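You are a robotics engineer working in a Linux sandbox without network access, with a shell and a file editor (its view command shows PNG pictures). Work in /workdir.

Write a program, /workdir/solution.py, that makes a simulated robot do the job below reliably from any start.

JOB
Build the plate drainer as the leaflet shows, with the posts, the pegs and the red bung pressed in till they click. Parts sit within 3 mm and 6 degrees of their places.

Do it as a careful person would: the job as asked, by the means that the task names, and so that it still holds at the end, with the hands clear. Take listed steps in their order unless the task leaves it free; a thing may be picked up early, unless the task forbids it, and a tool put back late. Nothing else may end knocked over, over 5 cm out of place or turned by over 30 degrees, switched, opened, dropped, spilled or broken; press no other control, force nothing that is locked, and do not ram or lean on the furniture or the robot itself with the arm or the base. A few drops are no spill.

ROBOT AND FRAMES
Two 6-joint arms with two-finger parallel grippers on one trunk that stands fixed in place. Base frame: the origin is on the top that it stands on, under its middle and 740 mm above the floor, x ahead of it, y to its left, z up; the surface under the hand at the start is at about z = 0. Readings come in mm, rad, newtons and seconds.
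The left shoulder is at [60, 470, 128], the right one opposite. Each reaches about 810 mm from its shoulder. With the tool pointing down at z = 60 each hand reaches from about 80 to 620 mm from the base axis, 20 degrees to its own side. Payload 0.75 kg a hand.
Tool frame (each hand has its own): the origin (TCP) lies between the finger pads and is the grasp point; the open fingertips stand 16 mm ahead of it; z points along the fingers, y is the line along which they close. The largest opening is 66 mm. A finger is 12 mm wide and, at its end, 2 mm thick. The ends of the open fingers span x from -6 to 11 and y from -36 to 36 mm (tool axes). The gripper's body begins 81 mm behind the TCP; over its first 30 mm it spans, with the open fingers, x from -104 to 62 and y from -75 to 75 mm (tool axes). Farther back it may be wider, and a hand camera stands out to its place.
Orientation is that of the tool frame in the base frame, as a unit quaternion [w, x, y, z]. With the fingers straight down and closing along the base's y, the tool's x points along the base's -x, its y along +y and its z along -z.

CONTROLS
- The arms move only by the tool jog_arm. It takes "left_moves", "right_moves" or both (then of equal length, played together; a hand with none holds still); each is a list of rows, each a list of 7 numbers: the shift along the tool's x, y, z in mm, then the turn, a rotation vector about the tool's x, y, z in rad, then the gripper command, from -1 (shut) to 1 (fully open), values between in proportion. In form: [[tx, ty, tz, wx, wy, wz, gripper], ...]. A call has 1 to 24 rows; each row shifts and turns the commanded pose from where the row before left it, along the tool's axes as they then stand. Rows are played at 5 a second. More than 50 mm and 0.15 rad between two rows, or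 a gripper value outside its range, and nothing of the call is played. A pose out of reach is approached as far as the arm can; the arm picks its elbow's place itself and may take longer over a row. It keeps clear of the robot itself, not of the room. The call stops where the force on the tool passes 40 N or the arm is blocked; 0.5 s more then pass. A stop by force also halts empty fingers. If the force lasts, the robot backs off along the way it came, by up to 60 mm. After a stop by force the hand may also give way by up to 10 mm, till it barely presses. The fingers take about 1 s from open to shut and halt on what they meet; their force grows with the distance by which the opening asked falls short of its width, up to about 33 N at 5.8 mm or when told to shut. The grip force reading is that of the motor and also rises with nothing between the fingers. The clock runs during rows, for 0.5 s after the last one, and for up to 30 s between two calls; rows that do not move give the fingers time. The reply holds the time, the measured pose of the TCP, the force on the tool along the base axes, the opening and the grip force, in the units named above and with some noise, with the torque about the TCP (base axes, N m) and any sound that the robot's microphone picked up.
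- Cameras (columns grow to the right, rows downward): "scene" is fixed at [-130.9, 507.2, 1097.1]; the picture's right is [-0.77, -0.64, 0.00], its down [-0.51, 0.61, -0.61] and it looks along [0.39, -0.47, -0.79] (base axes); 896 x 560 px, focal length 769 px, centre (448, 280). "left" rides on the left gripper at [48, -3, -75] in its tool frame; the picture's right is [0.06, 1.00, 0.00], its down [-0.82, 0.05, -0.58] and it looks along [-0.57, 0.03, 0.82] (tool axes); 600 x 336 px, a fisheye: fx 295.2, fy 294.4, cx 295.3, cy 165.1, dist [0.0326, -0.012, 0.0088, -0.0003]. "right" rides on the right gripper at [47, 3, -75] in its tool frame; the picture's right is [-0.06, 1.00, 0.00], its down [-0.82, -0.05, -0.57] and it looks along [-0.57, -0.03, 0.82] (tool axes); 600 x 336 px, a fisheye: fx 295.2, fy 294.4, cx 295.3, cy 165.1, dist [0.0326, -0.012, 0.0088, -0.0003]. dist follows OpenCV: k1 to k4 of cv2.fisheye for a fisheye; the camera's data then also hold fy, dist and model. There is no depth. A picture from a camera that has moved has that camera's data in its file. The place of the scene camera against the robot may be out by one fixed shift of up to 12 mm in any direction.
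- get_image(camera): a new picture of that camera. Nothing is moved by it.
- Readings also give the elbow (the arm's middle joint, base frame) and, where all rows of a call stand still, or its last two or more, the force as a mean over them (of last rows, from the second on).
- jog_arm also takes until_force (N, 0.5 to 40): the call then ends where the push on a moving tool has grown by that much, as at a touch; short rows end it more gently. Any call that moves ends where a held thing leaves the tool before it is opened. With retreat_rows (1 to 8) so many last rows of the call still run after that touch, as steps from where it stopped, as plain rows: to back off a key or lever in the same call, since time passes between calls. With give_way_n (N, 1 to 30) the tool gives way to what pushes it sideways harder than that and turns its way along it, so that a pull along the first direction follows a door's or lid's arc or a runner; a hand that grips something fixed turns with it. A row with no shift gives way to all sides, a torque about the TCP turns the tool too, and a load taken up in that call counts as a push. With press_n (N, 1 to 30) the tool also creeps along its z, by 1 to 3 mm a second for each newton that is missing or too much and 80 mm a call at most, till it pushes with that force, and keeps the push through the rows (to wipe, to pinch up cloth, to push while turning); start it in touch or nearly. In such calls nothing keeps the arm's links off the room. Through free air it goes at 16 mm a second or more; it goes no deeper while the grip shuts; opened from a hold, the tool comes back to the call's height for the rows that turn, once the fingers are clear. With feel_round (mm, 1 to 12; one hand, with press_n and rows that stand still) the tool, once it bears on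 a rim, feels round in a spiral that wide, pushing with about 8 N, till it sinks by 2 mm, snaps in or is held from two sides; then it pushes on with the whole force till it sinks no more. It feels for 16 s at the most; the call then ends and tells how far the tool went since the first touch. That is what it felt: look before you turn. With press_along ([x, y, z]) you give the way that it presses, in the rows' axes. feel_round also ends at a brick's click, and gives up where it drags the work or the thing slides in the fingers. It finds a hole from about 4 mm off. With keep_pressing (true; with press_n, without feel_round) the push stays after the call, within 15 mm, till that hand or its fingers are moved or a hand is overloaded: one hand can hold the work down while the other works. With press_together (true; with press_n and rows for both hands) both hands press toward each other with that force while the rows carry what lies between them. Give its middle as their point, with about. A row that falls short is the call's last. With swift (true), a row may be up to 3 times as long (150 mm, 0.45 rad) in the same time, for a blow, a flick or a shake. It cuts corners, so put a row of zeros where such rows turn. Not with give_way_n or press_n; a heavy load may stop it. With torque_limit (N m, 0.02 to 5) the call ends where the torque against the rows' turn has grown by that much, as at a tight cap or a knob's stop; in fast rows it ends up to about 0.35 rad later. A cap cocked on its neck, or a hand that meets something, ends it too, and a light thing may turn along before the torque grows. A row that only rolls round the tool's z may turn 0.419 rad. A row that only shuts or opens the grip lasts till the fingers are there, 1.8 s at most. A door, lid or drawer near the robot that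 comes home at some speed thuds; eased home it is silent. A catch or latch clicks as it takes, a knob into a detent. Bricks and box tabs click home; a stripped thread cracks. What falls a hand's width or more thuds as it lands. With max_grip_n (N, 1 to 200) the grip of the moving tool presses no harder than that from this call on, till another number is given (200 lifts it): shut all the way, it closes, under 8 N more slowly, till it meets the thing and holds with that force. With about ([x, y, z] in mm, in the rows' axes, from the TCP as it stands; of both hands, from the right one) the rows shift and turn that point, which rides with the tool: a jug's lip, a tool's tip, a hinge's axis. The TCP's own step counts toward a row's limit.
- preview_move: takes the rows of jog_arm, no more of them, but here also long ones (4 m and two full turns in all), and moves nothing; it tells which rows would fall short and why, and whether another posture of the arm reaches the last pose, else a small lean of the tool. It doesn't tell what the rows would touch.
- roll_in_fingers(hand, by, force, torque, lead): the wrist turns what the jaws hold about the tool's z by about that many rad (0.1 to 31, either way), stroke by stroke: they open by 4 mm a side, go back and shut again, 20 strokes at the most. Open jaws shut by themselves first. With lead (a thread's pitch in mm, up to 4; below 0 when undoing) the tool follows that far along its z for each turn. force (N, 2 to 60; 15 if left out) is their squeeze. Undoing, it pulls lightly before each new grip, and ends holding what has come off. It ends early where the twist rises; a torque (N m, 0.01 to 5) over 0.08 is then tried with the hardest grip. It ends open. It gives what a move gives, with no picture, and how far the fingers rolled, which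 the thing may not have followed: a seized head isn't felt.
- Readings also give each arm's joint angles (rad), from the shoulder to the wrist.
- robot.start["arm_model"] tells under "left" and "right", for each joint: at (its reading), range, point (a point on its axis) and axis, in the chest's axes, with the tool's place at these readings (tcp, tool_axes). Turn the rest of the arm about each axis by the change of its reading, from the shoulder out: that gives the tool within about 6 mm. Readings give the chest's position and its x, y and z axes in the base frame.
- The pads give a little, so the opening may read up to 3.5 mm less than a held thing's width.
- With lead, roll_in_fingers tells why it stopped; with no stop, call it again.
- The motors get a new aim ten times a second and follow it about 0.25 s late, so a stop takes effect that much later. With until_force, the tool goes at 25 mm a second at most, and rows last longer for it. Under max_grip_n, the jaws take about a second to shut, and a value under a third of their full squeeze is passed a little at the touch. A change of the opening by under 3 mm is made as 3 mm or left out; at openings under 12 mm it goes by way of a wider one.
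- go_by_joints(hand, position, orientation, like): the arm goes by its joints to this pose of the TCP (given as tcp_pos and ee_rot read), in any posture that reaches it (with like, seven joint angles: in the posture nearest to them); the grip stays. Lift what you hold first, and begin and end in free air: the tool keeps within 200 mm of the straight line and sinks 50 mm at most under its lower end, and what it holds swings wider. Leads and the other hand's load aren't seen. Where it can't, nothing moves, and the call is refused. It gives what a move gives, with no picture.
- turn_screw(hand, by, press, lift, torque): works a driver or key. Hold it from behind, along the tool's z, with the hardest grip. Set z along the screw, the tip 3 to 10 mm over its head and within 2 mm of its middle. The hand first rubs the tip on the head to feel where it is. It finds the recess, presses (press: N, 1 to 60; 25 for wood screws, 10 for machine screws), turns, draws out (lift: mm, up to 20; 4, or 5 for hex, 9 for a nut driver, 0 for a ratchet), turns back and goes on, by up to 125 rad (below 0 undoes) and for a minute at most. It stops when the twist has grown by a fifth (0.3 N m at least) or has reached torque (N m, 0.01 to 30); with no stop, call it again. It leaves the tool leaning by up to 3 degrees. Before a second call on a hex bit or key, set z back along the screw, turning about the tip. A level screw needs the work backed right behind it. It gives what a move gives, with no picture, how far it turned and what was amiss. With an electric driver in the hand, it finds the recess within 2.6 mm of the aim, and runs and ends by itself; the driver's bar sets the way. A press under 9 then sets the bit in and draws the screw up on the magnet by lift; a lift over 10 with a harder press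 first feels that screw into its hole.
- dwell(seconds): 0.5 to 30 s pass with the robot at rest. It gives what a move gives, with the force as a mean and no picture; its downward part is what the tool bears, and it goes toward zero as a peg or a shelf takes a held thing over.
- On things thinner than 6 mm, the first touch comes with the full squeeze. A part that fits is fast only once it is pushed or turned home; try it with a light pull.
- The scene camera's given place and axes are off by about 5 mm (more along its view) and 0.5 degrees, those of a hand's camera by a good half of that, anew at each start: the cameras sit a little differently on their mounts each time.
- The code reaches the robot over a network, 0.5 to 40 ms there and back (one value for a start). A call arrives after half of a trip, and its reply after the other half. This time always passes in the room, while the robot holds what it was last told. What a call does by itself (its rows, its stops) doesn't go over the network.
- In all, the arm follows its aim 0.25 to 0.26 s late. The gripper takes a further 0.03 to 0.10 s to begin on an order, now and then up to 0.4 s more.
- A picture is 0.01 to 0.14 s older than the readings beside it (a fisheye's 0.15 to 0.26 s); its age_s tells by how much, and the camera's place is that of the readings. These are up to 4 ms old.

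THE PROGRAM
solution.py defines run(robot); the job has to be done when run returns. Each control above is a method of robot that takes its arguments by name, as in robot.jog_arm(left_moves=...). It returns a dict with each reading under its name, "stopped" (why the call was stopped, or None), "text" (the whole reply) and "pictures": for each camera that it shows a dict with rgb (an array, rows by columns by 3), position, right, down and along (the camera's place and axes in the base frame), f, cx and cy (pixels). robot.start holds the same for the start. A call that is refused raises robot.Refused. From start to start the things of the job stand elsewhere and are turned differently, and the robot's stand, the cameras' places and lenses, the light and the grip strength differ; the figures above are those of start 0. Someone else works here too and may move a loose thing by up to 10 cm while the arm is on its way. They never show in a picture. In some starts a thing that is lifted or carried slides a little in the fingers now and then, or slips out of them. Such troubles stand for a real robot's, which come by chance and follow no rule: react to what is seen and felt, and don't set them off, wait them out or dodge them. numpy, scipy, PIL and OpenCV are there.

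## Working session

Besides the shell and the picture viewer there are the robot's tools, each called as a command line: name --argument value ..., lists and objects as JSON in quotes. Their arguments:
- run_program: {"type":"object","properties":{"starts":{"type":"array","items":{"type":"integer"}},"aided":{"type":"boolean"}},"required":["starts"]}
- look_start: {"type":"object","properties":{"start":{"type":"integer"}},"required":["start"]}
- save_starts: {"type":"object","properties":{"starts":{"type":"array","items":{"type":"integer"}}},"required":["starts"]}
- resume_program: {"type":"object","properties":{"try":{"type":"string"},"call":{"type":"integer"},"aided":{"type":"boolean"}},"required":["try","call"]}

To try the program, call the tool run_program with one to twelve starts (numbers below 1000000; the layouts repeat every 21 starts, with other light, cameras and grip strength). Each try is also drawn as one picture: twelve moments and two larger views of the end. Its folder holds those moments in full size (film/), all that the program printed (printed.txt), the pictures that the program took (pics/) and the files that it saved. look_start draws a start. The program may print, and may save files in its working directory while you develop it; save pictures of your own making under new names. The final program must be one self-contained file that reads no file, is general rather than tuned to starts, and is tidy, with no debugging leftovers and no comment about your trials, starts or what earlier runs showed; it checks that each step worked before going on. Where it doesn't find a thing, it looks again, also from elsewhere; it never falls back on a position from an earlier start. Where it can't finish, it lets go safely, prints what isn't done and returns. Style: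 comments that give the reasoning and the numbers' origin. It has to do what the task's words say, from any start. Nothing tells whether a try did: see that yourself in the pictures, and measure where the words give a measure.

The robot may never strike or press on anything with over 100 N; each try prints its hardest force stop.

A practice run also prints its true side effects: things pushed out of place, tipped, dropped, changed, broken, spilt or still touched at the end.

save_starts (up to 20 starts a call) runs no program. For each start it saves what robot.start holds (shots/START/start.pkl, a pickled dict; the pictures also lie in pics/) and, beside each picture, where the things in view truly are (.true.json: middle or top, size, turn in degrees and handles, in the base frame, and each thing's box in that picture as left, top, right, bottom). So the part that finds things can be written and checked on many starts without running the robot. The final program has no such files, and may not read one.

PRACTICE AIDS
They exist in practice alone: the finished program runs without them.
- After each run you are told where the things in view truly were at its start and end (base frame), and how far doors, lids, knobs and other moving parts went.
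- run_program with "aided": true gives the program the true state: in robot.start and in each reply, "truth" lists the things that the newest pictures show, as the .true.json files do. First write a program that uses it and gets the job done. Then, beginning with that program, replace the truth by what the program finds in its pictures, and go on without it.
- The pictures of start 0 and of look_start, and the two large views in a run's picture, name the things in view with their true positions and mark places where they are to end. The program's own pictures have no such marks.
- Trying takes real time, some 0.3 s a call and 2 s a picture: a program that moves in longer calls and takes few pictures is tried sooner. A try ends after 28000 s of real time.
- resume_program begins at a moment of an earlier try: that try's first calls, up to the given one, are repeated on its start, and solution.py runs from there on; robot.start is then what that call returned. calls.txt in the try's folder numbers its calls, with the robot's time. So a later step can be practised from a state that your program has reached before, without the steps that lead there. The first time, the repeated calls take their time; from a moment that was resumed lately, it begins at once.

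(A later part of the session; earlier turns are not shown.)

```bash
cd /workdir && cat src/00_head.py src/10_geometry.py src/20_shape.py src/40_parts.py
```

```text
"""Builds the plate drainer."""

import copy
from contextlib import suppress
from functools import cache, cached_property, partial
from itertools import chain, islice, product

import cv2
import numpy as np
from scipy.linalg import block_diag
from scipy.ndimage import gaussian_filter
from scipy.spatial.distance import cdist
from scipy.spatial.transform import Rotation

cv2.setNumThreads(1)        # the pictures are small: more threads only add overhead

# ---------------------------------------------------------------------------------------------
# Geometry. Lengths are in mm, angles in rad; a pose is a 4 x 4 matrix.
# ---------------------------------------------------------------------------------------------

X, Y, Z = np.eye(3)
IDENTITY = np.eye(4)
DEG = np.pi / 180


def unit(v):
    v = np.asarray(v, float)
    return v / np.maximum(np.linalg.norm(v, axis=-1, keepdims=True), 1e-12)


def dots(a, b):
    return np.einsum("...i,...i->...", a, b)


def cross(a, b):
    """As np.cross, which is slow on small arrays."""
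    return a[..., [1, 2, 0]] * b[..., [2, 0, 1]] - a[..., [2, 0, 1]] * b[..., [1, 2, 0]]


def rotation(vector):
    return cv2.Rodrigues(np.array(vector, float))[0]


def rotation_vector(matrix):
    return Rotation.from_matrix(matrix).as_rotvec()


def pose(position=(0, 0, 0), axes=np.eye(3)):
    result = IDENTITY.copy()
    result[:3, :3], result[:3, 3] = axes, position
    return result


def shift(x=0.0, y=0.0, z=0.0):
    return pose((x, y, z))


def spin(axis, angle):
    return pose(axes=rotation(np.asarray(axis) * angle))


def nudge(six):
    """The pose given by a shift and a rotation vector."""
    return pose(six[:3], rotation(six[3:]))


def six_of(t):
    return np.r_[t[:3, 3], rotation_vector(t[:3, :3])]


def inverse(t):
    return pose(-t[:3, :3].T @ t[:3, 3], t[:3, :3].T)


def moved(t, points):
    return np.asarray(points, float) @ t[:3, :3].T + t[:3, 3]


def moved_balls(t, balls):
    return np.concatenate([moved(t, balls[:, :3]), balls[:, 3:]], 1)


def carry(t):
    """The matrix that restates a small nudge made in frame t in the frame that t is given in."""
    result = np.zeros((6, 6))
    result[:3, :3] = result[3:, 3:] = t[:3, :3]
    result[:3, 3:] = np.cross(t[:3, 3], t[:3, :3].T).T
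    return result


def heading(t):
    return np.arctan2(t[1, 0], t[0, 0])


def on_table(x, y, yaw, z=0.0):
    return shift(x, y, z) @ spin(Z, yaw)


def pointing(yaw=0.0, pitch=0.0, roll=0.0):
    """Tool axes, from degrees. At zero the fingers point down and the camera looks ahead (+x). Pitch
    swings the fingers ahead, roll then to the left (so the pads stay along x), and yaw turns it all."""
    return rotation(Z * yaw * DEG) @ rotation(X * roll * DEG) @ rotation(-Y * pitch * DEG) @ np.diag([-1.0, 1, -1])


def tilt(t):
    return np.arccos(np.clip(t[2, 2], -1, 1))


def wrap(angle, period=2 * np.pi):
    return (angle + period / 2) % period - period / 2


def spread(mm, degrees):
    """A covariance of a pose from standard deviations (one number or three for each kind)."""
    return np.diag(np.r_[np.ones(3) * mm, np.ones(3) * degrees * DEG] ** 2)


# ---------------------------------------------------------------------------------------------
# Shapes: the edges of a thing that a camera can follow, and the solids that hide other edges.
# ---------------------------------------------------------------------------------------------

# A cue weighs red, green and blue so that the thing comes out higher than what lies behind it.
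ANY, BRIGHT, DARK, BLUISH, REDDISH, GREENISH, TEALISH, YELLOWISH = range(8)
CUES = unit([(0, 0, 0), (1, 1, 1), (-1, -1, -1), (-1, 0, 1), (2, -1.5, -0.5), (-1.4, 2, -0.6), (-2, 1, 1),
             (0.7, 1.3, -2)])


class Shape:
    """Sample points on the edges of a rigid thing, in its own frame.

    A sharp edge has a tangent and the normals of its two faces. The outline of a round bar is
    kept as a point on the axis with a signed radius, since it moves with the viewpoint.
    """

    def __init__(self):
        self.samples = np.zeros((0, 14))    # point, tangent, two normals, radius, cue
        self.bars = np.zeros((0, 7))        # solid cylinders: two ends, radius
        self.boxes = np.zeros((0, 6))       # solid boxes: lowest and highest corner

    def add(self, points, tangent, face_a, face_b, radius, cue):
        rows = np.zeros((len(points), 14))
        rows[:, :3], rows[:, 3:6] = points, unit(tangent)
        rows[:, 6:9], rows[:, 9:12] = unit(face_a), unit(face_b)
        rows[:, 12], rows[:, 13] = radius, cue
        self.samples = np.vstack([self.samples, rows])

    @staticmethod
    def between(a, b, step):
        a, b = np.asarray(a, float), np.asarray(b, float)
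        count = max(1, int(round(np.linalg.norm(b - a) / step)))
        return a + np.outer((np.arange(count) + 0.5) / count, b - a), b - a

    def line(self, a, b, face_a, face_b, cue, step=5.0):
        self.add(*self.between(a, b, step), face_a, face_b, 0, cue)

    def outline(self, a, b, radius, cue, step=4.0):
        for sign in (1, -1):
            self.add(*self.between(a, b, step), Z, Z, sign * radius, cue)

    def ring(self, centre, radius, face_a, face_b, cue, count=16, keep=None):
        """A level circle; the faces' normals are given as (outward, upward)."""
        angles = (np.arange(count) + 0.5) * 2 * np.pi / count
        out = np.c_[np.cos(angles), np.sin(angles), np.zeros(count)]
        if keep is not None:
            out = out[keep(out)]
        self.add(np.asarray(centre) + radius * out, np.cross(Z, out), face_a[0] * out + face_a[1] * Z,
                 face_b[0] * out + face_b[1] * Z, 0, cue)

    def frame(self, half_x, half_y, z, face, sign, cue, centre=(0, 0), step=5.0):
        """A level rectangle between a face with normal `face` and walls that look out or in."""
        middle = np.r_[centre, z]
        for out, along, far, long in ((X, Y, half_x, half_y), (Y, X, half_y, half_x)):
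            for side in (1, -1):
                at = middle + side * far * out
                self.line(at - (long - 1) * along, at + (long - 1) * along, face, sign * side * out, cue, step)

    def upright_edges(self, half_x, half_y, low, high, cue, centre=(0, 0)):
        for a in (1, -1):
            for b in (1, -1):
                foot = np.r_[centre, 0] + (a * half_x, b * half_y, 0)
                self.line(foot + low * Z, foot + high * Z, a * X, b * Y, cue)

    def box(self, half_x, half_y, low, high, cue, centre=(0, 0), step=5.0):
        self.frame(half_x, half_y, high, Z, 1, cue, centre, step)
        self.frame(half_x, half_y, low, -Z, 1, cue, centre, step)
        self.upright_edges(half_x, half_y, low + 1, high - 1, cue, centre)
        self.solid_box(np.r_[centre, low] - (half_x, half_y, 0), np.r_[centre, high] + (half_x, half_y, 0))

    def drum(self, radius, low, high, cue, ends=(1, 1), step=4.0):
        """An upright cylinder; `ends` tells whether its lower and upper rims are free edges."""
        self.outline((low + 0.5) * Z, (high - 0.5) * Z, radius, cue, step)
        for z, way, free in ((low, -1, ends[0]), (high, 1, ends[1])):
            if free:
                self.ring(z * Z, radius, (0, way), (1, 0), cue, 20 if radius > 5 else 12)
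        self.solid_bar(low * Z, high * Z, radius)

    def solid_bar(self, a, b, radius):
        self.bars = np.vstack([self.bars, np.r_[a, b, radius]])

    def solid_box(self, low, high):
        self.boxes = np.vstack([self.boxes, np.r_[low, high]])

    def solid_walls(self, half_x, half_y, thick, top, centre=(0, 0)):
        x, y = centre
        for side in (1, -1):
            xs = sorted((x + side * half_x, x + side * (half_x - thick)))
            ys = sorted((y + side * half_y, y + side * (half_y - thick)))
            self.solid_box((xs[0], y - half_y, 0), (xs[1], y + half_y, top))
            self.solid_box((x - half_x, ys[0], 0), (x + half_x, ys[1], top))

    def plus(self, other, place):
        """This shape with another one added, which may be turned by right angles only."""
        samples, bars, result = other.samples.copy(), other.bars.copy(), Shape()
        samples[:, :3] = moved(place, samples[:, :3])
        for i in (3, 6, 9):
            samples[:, i:i + 3] = samples[:, i:i + 3] @ place[:3, :3].T
        bars[:, :3], bars[:, 3:6] = moved(place, bars[:, :3]), moved(place, bars[:, 3:6])
        corners = np.sort(moved(place, other.boxes.reshape(-1, 2, 3)), axis=1)
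        result.samples, result.bars = np.vstack([self.samples, samples]), np.vstack([self.bars, bars])
        result.boxes = np.vstack([self.boxes, corners.reshape(-1, 6)])
        return result

    @cached_property
    def bounds(self):
        """The lowest and the highest corner of a box round the solids."""
        ends, radii = self.bars[:, :6].reshape(-1, 3), np.repeat(self.bars[:, 6:], 2, 0) * (1, 1, 0)
        corners = np.vstack([self.boxes.reshape(-1, 3), ends - radii, ends + radii])
        return np.array([corners.min(0), corners.max(0)])

    @cached_property
    def middle(self):
        return self.bounds.mean(0)

    @cached_property
    def radius(self):
        return np.linalg.norm(self.bounds[1] - self.middle)

    @cached_property
    def balls(self):
        """Balls (x, y, z, radius) along the edges, about 8 mm apart, to stand for a carried thing."""
        balls = np.c_[self.samples[:, :3], abs(self.samples[:, 12]) + 1e-3]
        balls = balls[np.argsort(-balls[:, 3])]
        return balls[np.unique(np.round(balls[:, :3] / 8), axis=0, return_index=True)[1]]

    def resting(self, turn):
        """The pose in which the turned shape lies on the table, with its middle over the origin."""
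        steep = self.samples[:, 3:6] @ turn[2, :3]
        lowest = self.samples[:, :3] @ turn[2, :3] - abs(self.samples[:, 12]) * np.sqrt(np.maximum(1 - steep ** 2, 0))
        return shift(*-moved(turn, self.middle)[:2], -lowest.min()) @ turn

    def gap(self, balls, enough):
        """The least distance from some balls to the solids; anything over `enough` is as good."""
        outside = np.maximum(np.maximum(self.bounds[0] - balls[:, :3], balls[:, :3] - self.bounds[1]), 0)
        balls = balls[np.sqrt(dots(outside, outside)) - balls[:, 3] < enough]
        if not len(balls):
            return enough
        centres = balls[:, None, :3]
        outside = np.maximum(np.maximum(self.boxes[:, :3] - centres, centres - self.boxes[:, 3:]), 0)
        axis, off = self.bars[:, 3:6] - self.bars[:, :3], centres - (self.bars[:, 3:6] + self.bars[:, :3]) / 2
        along = dots(off, unit(axis))
        beside = np.sqrt(np.maximum(dots(off, off) - along ** 2, 0)) - self.bars[:, 6]
        beyond = abs(along) - np.linalg.norm(axis, axis=1) / 2
        gaps = np.hstack([np.sqrt(dots(outside, outside)), np.hypot(np.maximum(beside, 0), np.maximum(beyond, 0))])
        return min(enough, (gaps - balls[:, 3:]).min())

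    def facing(self, eye):
        """The edges turned to an eye: points, tangents, a way to the side the cue favours, and cues."""
        point, tangent, face_a, face_b = (self.samples[:, i:i + 3].copy() for i in (0, 3, 6, 9))
        radius, cue = self.samples[:, 12], self.samples[:, 13].astype(int)
        sight = unit(eye - point)
        to_a, to_b = dots(face_a, sight), dots(face_b, sight)
        side = -(face_a + face_b)
        keep = np.maximum(to_a, to_b) > 0.12
        # Where both faces show, the one that looks upward is the brighter: the light is overhead.
        crease = np.minimum(to_a, to_b) > 0.05
        rise = face_a[:, 2] - face_b[:, 2]
        side[crease] = (np.sign(rise + 1e-6)[:, None] * (face_a - face_b))[crease]
        round_ = radius != 0
        cue = np.where(crease & ~round_, np.where(abs(rise) > 0.4, BRIGHT, ANY), cue)
        across = np.cross(tangent, sight)
        out = unit(across) * np.sign(radius)[:, None]
        point += out * abs(radius)[:, None]
        side[round_] = -out[round_]
        keep = np.where(round_, True, keep) & (np.linalg.norm(across, axis=1) > 0.07)
        return point[keep], tangent[keep], side[keep], cue[keep]

    def hides(self, eye, points, grow, slack):
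        """Which points lie more than `slack` behind one of the solids, grown by `grow`."""
        length = np.linalg.norm(points - eye, axis=1)[:, None]
        ray = (points - eye) / length
        hidden = np.zeros(len(points), bool)
        with np.errstate(divide="ignore", invalid="ignore"):
            if len(self.boxes):
                a = (self.boxes[:, :3] - grow - eye) / ray[:, None]
                b = (self.boxes[:, 3:] + grow - eye) / ray[:, None]
                enter, leave = np.minimum(a, b).max(2), np.maximum(a, b).min(2)
                hidden |= ((enter < leave) & (leave > 0) & (enter < length - slack)).any(1)
            if len(self.bars):
                axis = self.bars[:, 3:6] - self.bars[:, :3]
                long = np.linalg.norm(axis, axis=1)
                axis, start = axis / long[:, None], eye - self.bars[:, :3]
                climb, height = ray @ axis.T, dots(start, axis)
                square, mixed = 1 - climb ** 2, ray @ start.T - climb * height
                rest = dots(start, start) - height ** 2 - (self.bars[:, 6] + grow) ** 2
                root = np.sqrt(mixed ** 2 - square * rest)
                a, b = (-grow - height) / climb, (long + grow - height) / climb
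                enter = np.maximum((-mixed - root) / square, np.minimum(a, b))
                leave = np.minimum((-mixed + root) / square, np.maximum(a, b))
                hidden |= ((enter < leave) & (leave > 0) & (enter < length - slack)).any(1)
        return hidden


# ---------------------------------------------------------------------------------------------
# The kit. Dimensions were measured on close-up pictures. Each part's origin is the middle of
# its foot. The base's x runs from the drain to the caddy, its y toward the pegs.
# ---------------------------------------------------------------------------------------------

FLOOR = 6.0                                                     # the base's inner floor
HOOP_XS = [-96.0 + 26 * i for i in range(6)]
LEG, HOOP_TOP = 45.0, 93.0                                      # half the span; the top bar's axis
PEG_SOCKETS = [(70.0, 48.0), (108.0, 48.0)]
CORNERS = [(-134.0, 84.0), (-134.0, -84.0), (134.0, 84.0), (134.0, -84.0)]
DRAIN = (-128.0, 0.0)
FENCE = (90.0, -32.0)


def base_shape():
    s = Shape()
    s.frame(150, 100, 19.7, Z, 1, BLUISH, step=7)
    s.frame(147.1, 97.1, 19.7, Z, -1, BRIGHT, step=7)
    s.frame(150, 100, 0, -Z, 1, BLUISH, step=9)
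    s.solid_walls(150, 100, 3, 20)
    s.solid_box((-150, -100, 0), (150, 100, FLOOR))
    s.frame(32.8, 39.8, 21.7, Z, 1, BRIGHT, FENCE)
    s.frame(30.1, 37.1, 21.7, Z, -1, BRIGHT, FENCE)
    s.solid_walls(33, 40, 3, 22, FENCE)
    for x in HOOP_XS[:5]:
        for side in (1, -1):
            s.line((x + 13 + side * 1.15, -55, 11), (x + 13 + side * 1.15, 55, 11), Z, side * X, BRIGHT, 12)
    # Sockets: place, height, outer radius, bore's radius. Each bore has a chamfer 1.1 mm deep.
    sockets = ([(x, y, 32, 7.4, 2.8) for x in HOOP_XS for y in (LEG, -LEG)] + [(*DRAIN, 16, 11.5, 7.1)]
               + [(*p, 26, 8.4, 4.1) for p in PEG_SOCKETS] + [(*p, 28, 10.5, 6.0) for p in CORNERS])
    for x, y, top, outer, bore in sockets:
        s.ring((x, y, top), outer, (0, 1), (1, 0), BRIGHT)
        s.ring((x, y, top - 1.1), bore, (-1, 1), (-1, 0), BRIGHT, 12)
        s.outline((x, y, FLOOR + 1), (x, y, top - 2), outer, ANY, 6)
        s.solid_bar((x, y, 0), (x, y, top - 1.6), outer)
    return s


def stand_shape():
    """The wooden stand that the hoops and the divider come in; its origin is under the hoops."""
    s = Shape()
    s.box(106.2, 56.2, 0, 32, ANY, (-14.7, 0), 7)
    for side in (1, -1):
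        s.box(2.6, 26.9, 32, 52, ANY, (-105 + side * 5.3, 0))
    return s


def block_shape():
    """The wooden block that the posts and the pegs come in."""
    s = Shape()
    s.box(65, 38, 0, 23, ANY)
    return s


def hoop_shape():
    s, bend = Shape(), np.linspace(0, np.pi / 2, 5)
    half = np.vstack([(0, LEG + 0.2, 0), (0, LEG - 17.8, HOOP_TOP - 18) + 18 * np.c_[0 * bend, np.cos(bend), np.sin(bend)]])
    wire = np.vstack([half, half[::-1] * (1, -1, 1)])
    for a, b in zip(wire, wire[1:]):
        s.outline(a, b, 2.3, ANY)
        s.solid_bar(a, b, 2.5)
    for side in (1, -1):
        s.ring((0, side * (LEG + 0.2), 0), 2.1, (0, -1), (1, 0), ANY, 8)
    return s


def divider_shape():
    s, half = Shape(), np.array([(0, 25.3, 0), (0, 25.3, 82.5), (0, 13.1, 97.9)])
    rim = np.vstack([half, half[::-1] * (1, -1, 1), half[:1]])
    for a, b in zip(rim, rim[1:]):
        for side in (1, -1):
            s.line(a + side * 1.9 * X, b + side * 1.9 * X, side * X, np.cross(b - a, X), YELLOWISH, 3)
    for y, z in ((25.3, 82.5), (21.2, 87.6), (17.2, 92.8), (13.1, 97.9)):
        s.solid_box((-1.9, -y, 0), (1.9, y, z))
    return s


def caddy_shape():
    s = Shape()
    s.frame(28.8, 35.8, 84.7, Z, 1, GREENISH, step=3)
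    s.frame(26.2, 33.2, 84.7, Z, -1, BRIGHT, step=3)
    s.frame(28.8, 35.8, 0, -Z, 1, GREENISH, step=4)
    s.upright_edges(28.8, 35.8, 1, 84, GREENISH)
    s.solid_walls(28.8, 35.8, 2.6, 84.7)
    s.solid_box((-28.8, -35.8, 0), (28.8, 35.8, 3))
    return s


def post_shape():
    s = Shape()
    s.drum(5.9, 0, 18, ANY, (1, 0), 3)          # spigot
    s.drum(7.95, 18, 88, ANY)
    s.drum(3.9, 88, 110, ANY, (0, 1), 3)        # pin
    return s


def peg_shape():
    s = Shape()
    s.drum(4, 0, 18, TEALISH, (1, 0), 3)        # spigot
    s.drum(6.05, 18, 112, TEALISH, (1, 0))
    s.drum(8.4, 112, 122.5, TEALISH, (1, 1), 3)
    s.ring(126 * Z, 5, (0, 1), (1, 1), TEALISH, 12)
    s.solid_bar(122 * Z, 126 * Z, 5)
    return s


def bung_shape():
    s = Shape()
    s.drum(6.9, 0, 6.8, REDDISH, (1, 0), 2)     # plug
    s.drum(11, 6.8, 10, REDDISH, (1, 1), 1.5)   # flange
    s.drum(6.5, 10, 24, REDDISH, (0, 1), 3)     # knob
    return s


def rail_shape(half, cue):
    s, neck = Shape(), half - 7.8
    for side in (1, -1):
        eye = side * half * X
        for z, way in ((9.7, 1), (0, -1)):
            s.line((-neck, side * 6.15, z), (neck, side * 6.15, z), way * Z, side * Y, cue)
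            s.ring(eye + z * Z, 9.85, (0, way), (1, 0), cue, 24, lambda out: out[:, 0] * side > -0.7)
        s.ring(eye + 9.7 * Z, 5.85, (0, 1), (-1, 1), cue)
        s.ring(eye + 8.3 * Z, 4.3, (-1, 1), (-1, 0), cue)
        s.outline(eye + Z, eye + 9 * Z, 9.85, cue, 3)
        s.solid_bar(eye, eye + 9.7 * Z, 9.85)
    s.solid_box((-neck, -6.15, 0), (neck, 6.15, 9.7))
    return s


def leaflet_shape():
    """A board 433 by 300 mm that leans back by 27 degrees; its origin is under its lower edge."""
    s, up = Shape(), np.array([138.0, 0, 267])
    face = np.cross(up, Y)
    for a, b, out in ((-216 * Y, 216 * Y, -up), (up - 216 * Y, up + 216 * Y, up), (216 * Y, up + 216 * Y, Y),
                      (-216 * Y, up - 216 * Y, -Y)):
        s.line(a, b, face, unit(out) - 5 * unit(face), BRIGHT, 9)
    for share in np.linspace(0, 1, 15)[1:]:
        s.solid_box((up[0] * share - 5, -216, 0), (200, 216, up[2] * share))
    return s


def room_shape():
    """The table's far right corner, and the walls that stand 10 mm beyond its edges."""
    s = Shape()
    s.line((-560, 0, 0), (-10, 0, 0), Z, -5 * Z - Y, YELLOWISH, 9)
    s.line((0, 10, 0), (0, 900, 0), Z, -5 * Z + X, YELLOWISH, 9)
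    s.solid_box((10, -2000, 0), (2000, 2000, 2000))
    s.solid_box((-2000, -2000, 0), (2000, -10, 2000))
    return s


def trunk_shape():
    """The camera's mast and the feet of both arms, in the base frame."""
    s = Shape()
    s.solid_bar(0 * Z, 75 * Z, 58)
    s.solid_bar(0 * Z, 900 * Z, 32)
    for side in (1, -1):
        foot = np.array([60, side * 470, 0])
        s.solid_bar(foot, foot + 20 * Z, 112)
        s.solid_bar(foot, foot + 85 * Z, 75)
    return s


class Grasp:
    """A way to hold a part: `point` lies between the pads, `depth` mm from their ends."""

    def __init__(self, point, depth, width, yaw=0.0, pitch=0.0, roll=0.0, cost=0.0, spare=12.0, frame=IDENTITY):
        self.tool = frame @ pose(point, pointing(yaw, pitch, roll)) @ shift(-PAD_X, 0, depth - TIP_Z)
        self.width, self.cost = width, cost + (abs(pitch) + abs(roll)) / 30
        # Room for an error of some millimetres, but the fingers stay slim between neighbours.
        self.opening = min(width + spare, OPEN)


# Paints: the lowest and highest tints (see Photo.tints) against the table's wood, with a margin
# for shade and glare.
GREY = (0.2, -0.15, -1.2), (0.7, 0.1, 0.8)
BLACK = (0.16, -0.15, -3.0), (0.7, 0.1, -0.25)
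WHITE = (0.15, -0.15, 0.1), (0.7, 0.1, 3.0)
BLUE = (0.62, -0.25, -3.0), (3.0, 0.1, 3.0)
TEAL = (0.5, 0.12, -3.0), (3.0, 0.55, 3.0)
GREEN = (-0.1, 0.28, -3.0), (0.65, 3.0, 3.0)
YELLOW = (-3.0, 0.15, -3.0), (-0.3, 3.0, 3.0)
RED = (-3.0, -3.0, -3.0), (0.2, -0.22, 3.0)


class Kind:
    """A sort of thing.

    turns: how many ways round it looks the same. tips: the points that must meet its seat.
    grasps: holds good enough to fit it. offers: more holds, good only for bringing it nearer.
    rests: (axis, degrees) for each way that it may lie on the table, as a turn from upright.
    pinches: (point, direction, width) where fingers can shut on it however it has fallen.
    presses: where the shut fingers bear on it, if it has to click. berth: extra room to give it.
    play: how far along its x and y it may miss its seat and still go in.
    slender: it skids or swings in the fingers if it is pushed against its seat's rim.
    """

    def __init__(self, name, shape, paint=None, turns=1, tips=((0, 0, 0),), grasps=(), offers=(), pinches=(),
                 presses=(), rests=(), berth=0.0, play=(1.4, 1.4), slender=False):
        self.name, self.shape, self.paint, self.tips = name, shape, paint, np.array(tips, float)
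        self.berth, self.play, self.slender = berth, play, slender
        self.turns = [spin(Z, 2 * np.pi * i / turns) for i in range(turns)]
        self.grasps, self.offers, self.pinches, self.presses = list(grasps), list(offers), list(pinches), list(presses)
        self.rests = [shape.resting(spin(axis, degrees * DEG)) for axis, degrees in rests]
        # A thing stands by itself if its foot is at least a third as wide as it is high.
        size = np.ptp(shape.bounds, axis=0)
        self.stands = 3 * size[:2].min() > size[2]
        # Points that show the paint: a little inside the edges, and low enough to have table behind.
        points = shape.samples[shape.samples[:, 2] < 130, :3]
        self.painted = 0.95 * points + 0.05 * shape.middle


def tip_down(height, pitch, width):
    """A hold on an upright axis with the fingertips' lowest corner at a given height."""
    return Grasp((height + 4.75 * np.sin(pitch * DEG)) * Z, 0, width, pitch=pitch, spare=10)


def rail_kind(name, half, cue, paint):
    grasps = [Grasp((x * half, 0, 5), 3.2 - abs(pitch) / 16, 12.3, pitch=pitch, cost=abs(x) * 4)
              for x in (0, -0.25, 0.25, -0.5, 0.5) for pitch in (0, 12, 24, 36, -15, -30)]
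    # Leaning sideways, the fingers pinch it across its corners: for a rail by a wall or far off.
    offers = [Grasp((x * half, 0, 5.2), 1.5 - abs(pitch) / 12, 13.5, 0, pitch, roll, abs(x) * 2, 6)
              for x in (0, -0.6, 0.6) for pitch in (0, 20, -20) for roll in (14, -14, 26, -26)]
    pinches = [((x * half, 0, 4.85), way, width) for x in (0, 0.35, 0.7) for way, width in ((Y, 12.3), (Z, 9.7))]
    return Kind(name, rail_shape(half, cue), paint, 2, [(half, 0, 0), (-half, 0, 0)], grasps, offers, pinches,
                rests=[(X, 0), (X, 90)])


BASE = Kind("base", base_shape(), GREY)
STAND = Kind("stand", stand_shape())
BLOCK = Kind("block", block_shape())
LEAFLET = Kind("leaflet", leaflet_shape(), WHITE, berth=6)
ROOM = Kind("room", room_shape(), WHITE, berth=6)
TRUNK = Kind("trunk", trunk_shape(), BLACK, berth=6)
BUNG = Kind("bung", bung_shape(), RED, 24, grasps=[tip_down(13.5, pitch, 13) for pitch in (0, 12, 24)],
            offers=[tip_down(13.5, pitch, 13) for pitch in (36, 48)],
            pinches=[(19 * Z, Y, 13), (8.4 * Z, Y, 22)],
            presses=[tip_down(10.5, pitch, 13) for pitch in (0, 12, 24)], rests=[(X, angle) for angle in (0, 59, 108, 180)])
PEG = Kind("peg", peg_shape(), TEAL, 24,
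           grasps=[Grasp(z * Z, 12, 12, pitch=pitch) for z, pitch in ((80, 0), (76, 12), (66, 22), (90, 42))]
           + [Grasp(117 * Z, 7, 16.8, pitch=pitch, cost=1.5) for pitch in (0, 15, 30)],
           pinches=[(z * Z, Y, 12) for z in (30, 60, 95)],
           presses=[tip_down(126, pitch, 0) for pitch in (0, 10)], rests=[(X, 88.6)])
POST = Kind("post", post_shape(), None, 24,
            grasps=[Grasp(z * Z, 12, 16, pitch=pitch) for z, pitch in ((70, 0), (70, 12), (70, 24), (70, 36), (52, 44))],
            pinches=[(z * Z, Y, 16) for z in (28, 52, 78)],
            presses=[tip_down(88.5, pitch, 7.8) for pitch in (0, 12, 24, 36)], rests=[(X, 90)])
# A round wire may be taken from the side as well, which lengthens the arm's reach and shows a leg.
HOOP = Kind("hoop", hoop_shape(), WHITE, 2, [(0, LEG, 0), (0, -LEG, 0)],
            [Grasp((0, y, HOOP_TOP), 9, 5, 90, pitch, side * roll) for y, pitch in ((-18, -4), (-10, -12))
             for roll in (15, 27, 38, 48, 56) for side in (1, -1)],
            [Grasp((0, side * LEG, 58), 10, 5, 90, -side * pitch) for pitch in (55, 70, 85) for side in (1, -1)],
            [(point, rotation(wire * angle * DEG) @ X, 5) for angle in range(0, 180, 30)
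             for point, wire in (((0, 15, HOOP_TOP), Y), ((0, LEG, 60), Z), ((0, LEG, 22), Z))],
            rests=[(Y, 90)], slender=True)
# With the hand leaning by some 20 degrees, its camera sights along the divider's edge into the groove.
DIVIDER = Kind("divider", divider_shape(), YELLOW, 2, [(0, 25, 0), (0, -25, 0)],
               [Grasp((0, -6, 90), 4, 3.8, 90, pitch, cost=abs(pitch - 20) / 12) for pitch in (-12, 0, 10, 20, 30)],
               [Grasp((0, side * 14, 48), 6, 3.8, 90, -side * pitch) for pitch in (55, 70, 85) for side in (1, -1)]
               + [Grasp(48 * Z, 10, 50.6, 0, pitch) for pitch in (60, 75)],
               [(z * Z, Y, 50.6) for z in (15, 48)] + [((0, y, z), X, 3.8) for y, z in ((0, 8), (18, 15), (18, 65), (0, 90))],
               rests=[(Y, 90)], play=(0.6, 1.0), slender=True)
CADDY = Kind("caddy", caddy_shape(), GREEN, 2, [(29, 36, 0), (-29, -36, 0), (29, -36, 0), (-29, 36, 0)],
             [Grasp((0, -12, 72), 8, 58, 90, pitch) for pitch in (0, -12, 15, -25, 30)]
             + [Grasp((side * 27.5, -16, 77), 8, 2.6, 90, pitch, cost=0.8) for side in (1, -1) for pitch in (0, -12, 15, 30)]
             + [Grasp((-8, side * 34.5, 77), 8, 2.6, 0, pitch, cost=0.9) for side in (1, -1) for pitch in (0, -12, 15, 30)],
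             pinches=[((0, y, z), X, 58) for y in (0, 22) for z in (14, 42, 70)]
             + [((x, 34.5, 79), Y, 2.6) for x in (-10, 10)] + [((27.5, y, 79), X, 2.6) for y in (-16, 16)],
             rests=[(X, 0), (X, 90), (Y, 90), (X, 180)])
LONG_RAIL = rail_kind("long rail", 134, BLUISH, BLUE)
SHORT_RAIL = rail_kind("short rail", 84, DARK, BLACK)

KIT = {BUNG: 1, HOOP: 6, PEG: 2, CADDY: 1, DIVIDER: 1, POST: 4, LONG_RAIL: 2, SHORT_RAIL: 2}
# How the parts come, nearest to the base first.
PACKED = {STAND: [(HOOP, shift(75 - 30 * i, 0, 4)) for i in range(6)] + [(DIVIDER, shift(-105, 0, 32))],
          BLOCK: [(PEG, shift(x, 20, 5)) for x in (0, 45)]
                 + [(POST, shift(x, y, 5)) for x, y in ((-45, 20), (-45, -20), (0, -20), (45, -20))]}
```

```bash
cd /workdir && cat src/30_photo.py src/32_match.py src/35_hand.py
```

```text
# ---------------------------------------------------------------------------------------------
# Pictures: the lens, edges and paints.
# ---------------------------------------------------------------------------------------------

def climb(draws, scores, sizes, stages):
    """Hill climbing by random steps. Returns several distinct leaders, the best first.

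    `sizes` tells how far a unit of each coordinate moves the shape. A stage names the coarseness
    for `scores`, how far to scatter the leaders, how far apart to keep them and how many.
    """
    random = np.random.default_rng(0)
    for coarseness, scatter, apart, count in stages:
        if scatter:
            more = np.repeat(draws, 1200 // len(draws), 0)
            draws = np.vstack([draws, more + random.normal(size=more.shape) * np.minimum(scatter / sizes, 0.6)])
        draws, leaders = draws[np.argsort(-scores(draws, coarseness))], []
        while len(draws) and len(leaders) < count:
            leaders.append(draws[0])
            draws = draws[np.linalg.norm((draws - draws[0]) * sizes, axis=1) > apart]
        draws = np.array(leaders)
    return draws


class Photo:
    def __init__(self, picture):
        self.focal = np.array([picture["f"], picture["fy"]], np.float32)
        self.centre = np.array([picture["cx"], picture["cy"]], np.float32)
        self.bend = np.array(picture["dist"], np.float32)
        self.rgb = cv2.GaussianBlur(np.asarray(picture["rgb"], np.float32), (0, 0), 0.6)
        self.size = np.array(self.rgb.shape[1::-1])
        self.cover([])

    def bent(self, angle):
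        """OpenCV's fisheye model: the factor by which the lens stretches an angle off its axis."""
        a, k = np.minimum(angle, 1.4) ** 2, self.bend
        return 1 + a * (k[0] + a * (k[1] + a * (k[2] + a * k[3])))

    def project(self, points):
        off = np.sqrt(points[..., 0] ** 2 + points[..., 1] ** 2) + 1e-9
        angle = np.arctan2(off, points[..., 2])
        scale = angle * self.bent(angle) / off
        return np.stack([points[..., i] * scale * self.focal[i] + self.centre[i] for i in (0, 1)], -1)

    def cells(self, turns, shifts, points, scale, low, high):
        """For many poses at once: the rows and columns of some points in a window of a scaled-down map."""
        seen = np.float32(turns) @ np.float32(points).T + np.float32(shifts[..., None])
        at = (self.project(seen.transpose(0, 2, 1)) + 0.5) / scale
        return tuple(np.clip(at[..., i] - np.float32(low[i]), 0, int(high[i] - low[i] - 1)).astype(int) for i in (1, 0))

    def rays(self, pixels):
        flat = (np.asarray(pixels, float) - self.centre) / self.focal
        angle = off = np.linalg.norm(flat, axis=-1, keepdims=True) + 1e-9
        for _ in range(6):
            angle = off / self.bent(angle)
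        return np.concatenate([flat * np.sin(angle) / off, np.cos(angle)], -1)

    def cover(self, bodies):
        """Rule out the picture's border and, with the same margin, all that lies behind some convex bodies."""
        self.clear = np.pad(np.ones(self.size[::-1] - 6, np.uint8), 3)
        for corners in bodies:
            i, j = np.triu_indices(len(corners), 1)
            share = np.linspace(0, 1, 7)[:, None, None]
            pixels = self.project(corners[i] * share + corners[j] * (1 - share)).reshape(-1, 2)
            hull = cv2.convexHull(pixels.round().astype(np.int32))
            cv2.fillConvexPoly(self.clear, hull, 0)
            cv2.polylines(self.clear, [hull], True, 0, 6)

    def shows(self, pixels):
        at = np.clip(pixels.round().astype(int), 0, self.size - 1)
        return self.clear[at[..., 1], at[..., 0]] > 0

    @staticmethod
    def hidden(points, others):
        """Which points lie behind one of some (shape, pose) pairs, all in the camera's frame."""
        hidden, sight = np.zeros(len(points), bool), unit(points)
        for other, place in others:
            middle = moved(place, other.middle)
            near = middle @ middle - np.maximum(sight @ middle, 0) ** 2 < (other.radius + 1) ** 2
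            if near.any():
                back = inverse(place)
                hidden[near] |= other.hides(back[:3, 3], moved(back, points[near]), 1.0, 4.0)
        return hidden

    def edges(self, shape, place, others=()):
        """The shape's edge points in view: points, pixels, normals in the picture, cues."""
        eye = inverse(place)[:3, 3]
        point, tangent, side, cue = shape.facing(eye)
        seen = moved(place, point)
        pixel = self.project(seen)
        keep = np.flatnonzero(self.shows(pixel))
        keep = keep[~shape.hides(eye, point[keep], -0.2, 3.5)]
        keep = keep[~self.hidden(seen[keep], others)]
        point, pixel = point[keep], pixel[keep]
        along = unit(self.project(moved(place, point + 0.1 * tangent[keep])) - pixel)
        normal = along[:, ::-1] * (1, -1)
        inward = dots(normal, self.project(moved(place, point + 0.1 * side[keep])) - pixel)
        return point, pixel, normal * np.where(inward < 0, -1, 1)[:, None], cue[keep]

    def slopes(self, place, point):
        """How each point's pixel moves with a nudge of the shape: points x 2 x 6."""
        pixel = self.project(moved(place, point))
        by_shift = np.stack([self.project(moved(place, point + 0.01 * e)) - pixel for e in (X, Y, Z)], 2) / 0.01
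        return np.concatenate([by_shift, np.cross(point[:, None], by_shift)], 2)

    def promise(self, shape, place, others, alike):
        """The information on a shape's pose to be hoped for; edges before things coloured `alike` give little."""
        point, _, normal, _ = self.edges(shape, place, others)
        rows = np.einsum("ni,nij->nj", normal, self.slopes(place, point))
        return (rows.T * np.where(self.hidden(5 * moved(place, point), alike), 0.1, 1)) @ rows

    @staticmethod
    def contrast(slope, level, weights):
        """Contrast per pixel, and the cosine between the change of colour and a cue's weights."""
        change = slope / level
        return np.sqrt(dots(slope, slope)) / level.mean(-1), dots(change, weights) / np.sqrt(dots(change, change) + 1e-12)

    @staticmethod
    def suits(agree, cue):
        """An edge counts only where the colour changes the way that its cue expects."""
        return np.clip(5 * agree + (cue == ANY), 0, 1)

    def crossings(self, pixel, normal, cue, reach):
        """Along each normal: where edges cross it (px) and how clear each is (0 to 1)."""
        steps = np.arange(-reach - 1, reach + 1.01, 0.5)
        if not len(pixel):
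            return np.zeros((2, 0, 1))
        line = pixel[:, None] + normal[:, None] * steps[:, None]
        profile = 0
        for aside in (-1.2, 0, 1.2):
            at = (line + aside * (normal[:, ::-1] * (1, -1))[:, None]).astype(np.float32)
            profile = profile + cv2.remap(self.rgb, at, None, cv2.INTER_CUBIC, borderMode=cv2.BORDER_REPLICATE) / 3
        slope = profile[:, 2:] - profile[:, :-2]
        clear, agree = self.contrast(slope, cv2.blur(profile, (9, 1))[:, 1:-1] + 25, CUES[cue][:, None])
        clear = clear * self.suits(agree, cue[:, None]) * self.shows(line[:, 1:-1])
        size = np.linalg.norm(slope, axis=2)
        before, here, after = size[:, :-2], size[:, 1:-1], size[:, 2:]
        peak = (here > before) & (here >= after)
        where = steps[2:-2] + 0.25 * peak * (before - after) / np.minimum(before - 2 * here + after, -1e-6)
        clear = clear[:, 1:-1] ** 2
        # The cameras' grain gives contrasts of about 0.02 a pixel; a plain edge gives 0.1 or more.
        return where, peak * clear / (clear + 0.06 ** 2)

    def edge_layers(self, low, high, cue):
        """For a window of the picture at half size, and 12 directions: the edges that suit a cue."""
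        window = np.s_[2 * low[1]:2 * high[1], 2 * low[0]:2 * high[0]]
        small = cv2.resize(self.rgb[window], None, fx=0.5, fy=0.5, interpolation=cv2.INTER_AREA)
        level = cv2.blur(small, (3, 3)) + 25
        dx, dy = (cv2.Sobel(small, -1, *d, scale=1 / 8) for d in ((1, 0), (0, 1)))
        angles = np.arange(6, dtype=np.float32)[:, None, None, None] * np.pi / 6
        size, agree = self.contrast(dx * np.cos(angles) + dy * np.sin(angles), level, CUES[cue].astype(np.float32))
        layers = np.concatenate([size * self.suits(agree, cue), size * self.suits(-agree, cue)])
        layers *= (layers > 0.88 * layers.max(0)) * self.clear[window][::2, ::2]
        return layers ** 2 / (layers ** 2 + 0.08 ** 2)

    @staticmethod
    def nearness(layer, blur):
        """How near each pixel is to an edge. Clutter has edges everywhere, so the local mean is taken off."""
        disc = cv2.getStructuringElement(cv2.MORPH_ELLIPSE, (2 * blur - 1,) * 2)
        layer = cv2.GaussianBlur(cv2.dilate(layer, disc), (0, 0), 0.7 * blur)
        return layer - 0.7 * cv2.blur(layer, (8 * blur + 5,) * 2)

    @property
    def tints(self):
        """Logarithms of blue over red, of green over their mean, and of brightness."""
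        red, green, blue = np.log(np.maximum(self.rgb, 0) + 4).transpose(2, 0, 1)
        return np.dstack([blue - red, green - (red + blue) / 2, green])

    def against(self, wood):
        """The tints less those of the wood, which takes out the camera's colour cast and exposure."""
        tints = self.tints
        unlike = abs(tints[..., 0] - wood[0]) + (self.clear == 0)
        return tints - np.r_[wood, np.median(tints[unlike <= max(0.1, np.percentile(unlike, 5)), 2])]

    def stain(self, paint, wood, alike):
        """At half size: 1 where a paint shows, 0 where not, 0.4 where things coloured `alike` leave it open."""
        tints = self.against(wood).astype(np.float32)
        mask = cv2.inRange(tints, *paint) > 0
        if paint == WHITE:      # white wire differs from pale plastic only by being thin and brighter
            mask &= cv2.morphologyEx(tints[..., 2], cv2.MORPH_TOPHAT, np.ones((13, 13))) > 0.12
        mask = cv2.dilate(np.float32(mask), np.ones((4, 4)))[1::2, 1::2]
        explained = np.zeros_like(mask)
        explained[mask > 0] = self.hidden(3000 * self.rays(2 * np.argwhere(mask)[:, ::-1] + 0.5), alike)
        return np.where(self.clear[::2, ::2], mask * (1 - 0.6 * cv2.dilate(explained, np.ones((5, 5)))), 0.4)

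    def scan(self, table, bodies, halo, wood, swing):
        """Rough places on the table, as (score, pose), at which some points fall on their paints.

        `bodies` maps paints to points; the `halo` points lie round them and should miss the paints.
        """
        tints, random, eye = self.against(wood).astype(np.float32), np.random.default_rng(0), inverse(table)
        maps, draws = [], []
        for paint, points in bodies.items():
            mask = cv2.inRange(tints, *paint) // 255 * self.clear
            layer = cv2.dilate(mask, np.ones((3, 3))).astype(np.float32)
            maps.append({blur: (cv2.GaussianBlur(layer, (0, 0), blur) - 0.5) * self.clear for blur in (1, 2)})
            # A draw supposes that a painted pixel shows one of the points, at a random heading.
            rays = self.rays(np.argwhere(mask)[:, ::-1]) @ eye[:3, :3].T
            rays = rays[rays[:, 2] < -eye[2, 3] / 800]
            if len(rays) < 12:
                return []
            ray, point, yaw = random.choice(rays, 6000), random.choice(points, 6000), random.uniform(-swing, swing, 6000)
            hit = eye[:3, 3] + ray * ((point[:, 2] - eye[2, 3]) / ray[:, 2])[:, None]
            draws.append(np.c_[(hit - Rotation.from_rotvec(np.outer(yaw, Z)).apply(point))[:, :2] / 100, yaw])
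        samples = [random.choice(points, 48) for points in bodies.values()]

        def pixels(draws, points):
            turns = table[:3, :3] @ Rotation.from_rotvec(np.outer(draws[:, 2], Z)).as_matrix()
            return self.cells(turns, moved(table, draws * (100, 100, 0)), points, 1, (0, 0), self.size)

        def scores(draws, blur):
            around = pixels(draws, halo)
            return np.mean([layers[blur][pixels(draws, points)].mean(1) - 0.6 * layers[blur][around].mean(1)
                            for layers, points in zip(maps, samples)], 0) - (abs(wrap(draws[:, 2])) > swing)

        sizes = np.array([100, 100, np.hypot(halo[:, 0], halo[:, 1]).mean()])
        best = climb(np.vstack(draws), scores, sizes, [(2, 0, 25, 30), (2, 12, 25, 15), (1, 5, 25, 8), (1, 2, 30, 4)])
        return [(score, on_table(100 * x, 100 * y, yaw)) for score, (x, y, yaw) in zip(scores(best, 1), best)]


# ---------------------------------------------------------------------------------------------
# Matching a shape to the edges in one or more pictures. One picture leaves some directions
# open, in which a stray edge is easily taken for the right one; a second picture rules that out.
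# ---------------------------------------------------------------------------------------------

class View:
    """A shape as it should show in a picture: at a guessed pose, maybe behind other (shape, pose) pairs."""

    def __init__(self, photo, shape, guess, others=()):
        self.photo, self.shape, self.guess, self.others = photo, shape, guess, others
        self.points, self.pixels, self.normals, self.cues = photo.edges(shape, guess, others)

    def scorer(self, margin):
        """A function that tells, for many nudges at once, how near each of some points comes to an edge."""
        photo, some = self.photo, np.random.default_rng(0).permutation(len(self.points))[:160]
        cues, directions = self.cues[some], np.round(np.arctan2(*self.normals[some, ::-1].T) * 6 / np.pi).astype(int) % 12
        low, high = np.clip([self.pixels.min(0) - margin, self.pixels.max(0) + margin], 0, photo.size).astype(int) // 2
        layers = {cue: photo.edge_layers(low, high, cue) for cue in set(cues)}
        pairs, which = np.unique(np.c_[cues, directions], axis=0, return_inverse=True)
        clear = photo.clear[::2, ::2][low[1]:high[1], low[0]:high[0]]
        maps = {blur: np.array([photo.nearness(layers[cue][i], blur) for cue, i in pairs]) * clear for blur in (1, 2, 3)}

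        def nearness(nudges, blur):
            turns = self.guess[:3, :3] @ Rotation.from_rotvec(nudges[:, 3:]).as_matrix()
            rows, columns = photo.cells(turns, moved(self.guess, nudges[:, :3]), self.points[some], 2, low, high)
            return maps[blur][which.ravel(), rows, columns]

        return nearness


class Fit:
    """A view's shape near a pose, with the edges within `reach` px of its points."""

    def __init__(self, view, place, reach):
        self.photo, self.start, self.step = view.photo, place, np.zeros(6)
        points, pixels, normals, cues = self.photo.edges(view.shape, place, view.others)
        self.count, self.rows = len(points), np.einsum("ni,nij->nj", normals, self.photo.slopes(place, points))
        self.where, self.clear = self.photo.crossings(pixels, normals, cues, reach)
        # Shade on a rounded edge shifts it by some 0.3 mm, which from close by is a pixel or more.
        self.shade = 0.3 * self.photo.focal[0] / np.linalg.norm(moved(place, points), axis=1)
        self.astray = six_of(inverse(view.guess) @ place)
        self.support = self.information = self.pull = None

    def pair(self, width):
        """Give each point the clearest edge within about `width` px, and sum up what these tell."""
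        miss = self.where - (self.rows @ self.step)[:, None]
        weights = self.clear * np.exp(-0.5 * (miss / np.hypot(width, self.shade)[:, None]) ** 2)
        best = np.arange(self.count), weights.argmax(1)
        # Neighbouring points share their errors, so each counts as good to 1.1 px only.
        weighed = self.rows.T * weights[best] / (max(1.1, width) ** 2 + 2 * self.shade ** 2)
        self.information, self.pull = weighed @ self.rows, weighed @ self.where[best]
        self.support = weights[best].sum() / max(self.count, 1)

    @property
    def place(self):
        return self.start @ nudge(self.step)

    @property
    def merit(self):
        """Log odds against chance, which gives a support of up to 0.35. Some six points count as one."""
        return 0.38 * self.count * (self.support - 0.35)


def settle(views, hold, nudges, reach):
    """Pull a shape onto the edges near it in all views, held by the inverse covariance of the guesses."""
    places = [view.guess @ nudge(six) for view, six in zip(views, nudges.reshape(-1, 6))]
    for span in (reach, 3.0, 2.5):
        fits = [Fit(view, place, span) for view, place in zip(views, places)]
        for width in np.geomspace(span * 0.6, max(0.6, span / 6), 6):
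            for fit in fits:
                fit.pair(width)
            pull = np.concatenate([fit.pull for fit in fits]) - hold @ np.concatenate([fit.astray for fit in fits])
            steps = np.linalg.solve(block_diag(*(fit.information for fit in fits)) + hold, pull)
            for fit, step in zip(fits, steps.reshape(-1, 6)):
                fit.step = step
        places = [fit.place for fit in fits]
    return fits


def match(views, doubt):
    """One fit for each view; `doubt` is the joint covariance of the guesses. If these are
    too unsure for the nearest edges to be trusted, random poses are scored first."""
    root, hold, still = np.linalg.cholesky(doubt), np.linalg.inv(doubt), np.zeros(len(doubt))
    slopes = block_diag(*(view.photo.slopes(view.guess, view.points).reshape(-1, 6) for view in views)) @ root
    sizes, ways = np.linalg.eigh(2 * slopes.T @ slopes / len(slopes))
    # The independent ways to err that matter, and by how many px each moves the shape.
    sizes, ways = np.sqrt(sizes[sizes > 0.25]), root @ ways[:, sizes > 0.25]
    if not (sizes > 2.5).any():
        return settle(views, hold, still, 6.0)
    scorers = [view.scorer(4 * np.linalg.norm(sizes) + 24) for view in views]

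    def scores(draws, blur):
        nearness = [scorer(nudges, blur) for scorer, nudges in zip(scorers, np.hsplit(draws @ ways.T, len(views)))]
        return np.hstack(nearness).mean(1) - 0.002 * dots(draws, draws)

    def odds(fits):
        # The guess is mostly right, but things do get knocked: its errors have long tails.
        astray = np.concatenate([fit.astray + fit.step for fit in fits])
        return sum(fit.merit for fit in fits) - 6 * np.log1p(astray @ hold @ astray / 6)

    best = climb(1.2 * np.random.default_rng(0).normal(size=(4000, len(sizes))), scores, sizes,
                 [(3, 0, 7.5, 25), (3, 4.0, 7.5, 15), (2, 2.5, 5, 8), (1, 1.5, 2.5, 5), (1, 0.8, 2.5, 3)])
    return max((settle(views, hold, nudges, 5.0) for nudges in [still, *best @ ways.T]), key=odds)

# ---------------------------------------------------------------------------------------------
# The gripper, in the tool's frame. A finger's points are given from the plane of its pad.
# ---------------------------------------------------------------------------------------------

OPEN = 66.0
PAD_X, TIP_Z = 3.5, 16.0        # the middle of the fingertips' ends
# Two convex bodies that together cover a finger as its camera sees it: blade and knuckle.
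FINGER_BODIES = [
    np.array([(8.5, 0, 16), (-1, 0, 16), (8.8, 2.5, 16), (21, 32, -47), (-28, 7.5, -57), (-22, 45, -57), (15, 8, -57)]),
    np.array([(x, y, z) for y in (6, 26) for x, z in ((29, -52), (26, -46), (18, -46), (24, -62), (10, -70))])]


def finger_outline(gap):
    """The three edges of each fingertip that stand out dark against the room."""
    s, to_camera = Shape(), np.array([0.5, 0, -0.9])
    for side in (1, -1):
        mirror, pad = np.array([1, side, 1]), side * gap / 2 * Y
        for a, b, inward in (((8.8, 3.1, 14.9), (14.9, 18, -16.9), -Z), ((7.8, -0.1, 15.9), (-0.7, -0.1, 15.9), Y),
                             ((-0.7, -0.1, 15.9), (-20.7, 5.5, -36.9), Y)):
            s.add(*s.between(a * mirror + pad, b * mirror + pad, 1.5), to_camera, -to_camera - inward * mirror, 0, DARK)
    return s


@cache
def hand_balls(gap):
    """Balls (x, y, z, radius) that fill the gripper, for keeping it off things."""
    balls = []
    for z in (14.5, 12, 9, 5, 0, -7, -16, -27, -40, -54):
        back = TIP_Z - z
        inner, outer = 0.1 * max(back - 10, 0), 2.5 + 0.42 * back
        radius, half = (outer - inner) / 2, 4.5 + 0.34 * back
        for x in np.linspace(radius - half, half - radius, max(2, int(half / radius) + 1)):
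            balls += [(x + PAD_X - 0.03 * back, side * (gap / 2 + inner + radius), z, radius) for side in (1, -1)]
    balls += [(x, y, -94, 15) for x in (-12, 12) for y in range(-60, 61, 15)]           # the fingers' slide
    balls += [(0, 0, z, 34) for z in (-115, -145, -175, -200)]                           # motor and wrist
    balls += [(50, 0, -80, 15), (34, 0, -95, 15)]                                        # camera
    balls += [(-50, 0, -140, 22), (-82, 0, -116, 28), (-90, 0, -140, 30)]                # bracket
    return np.array(balls)
```

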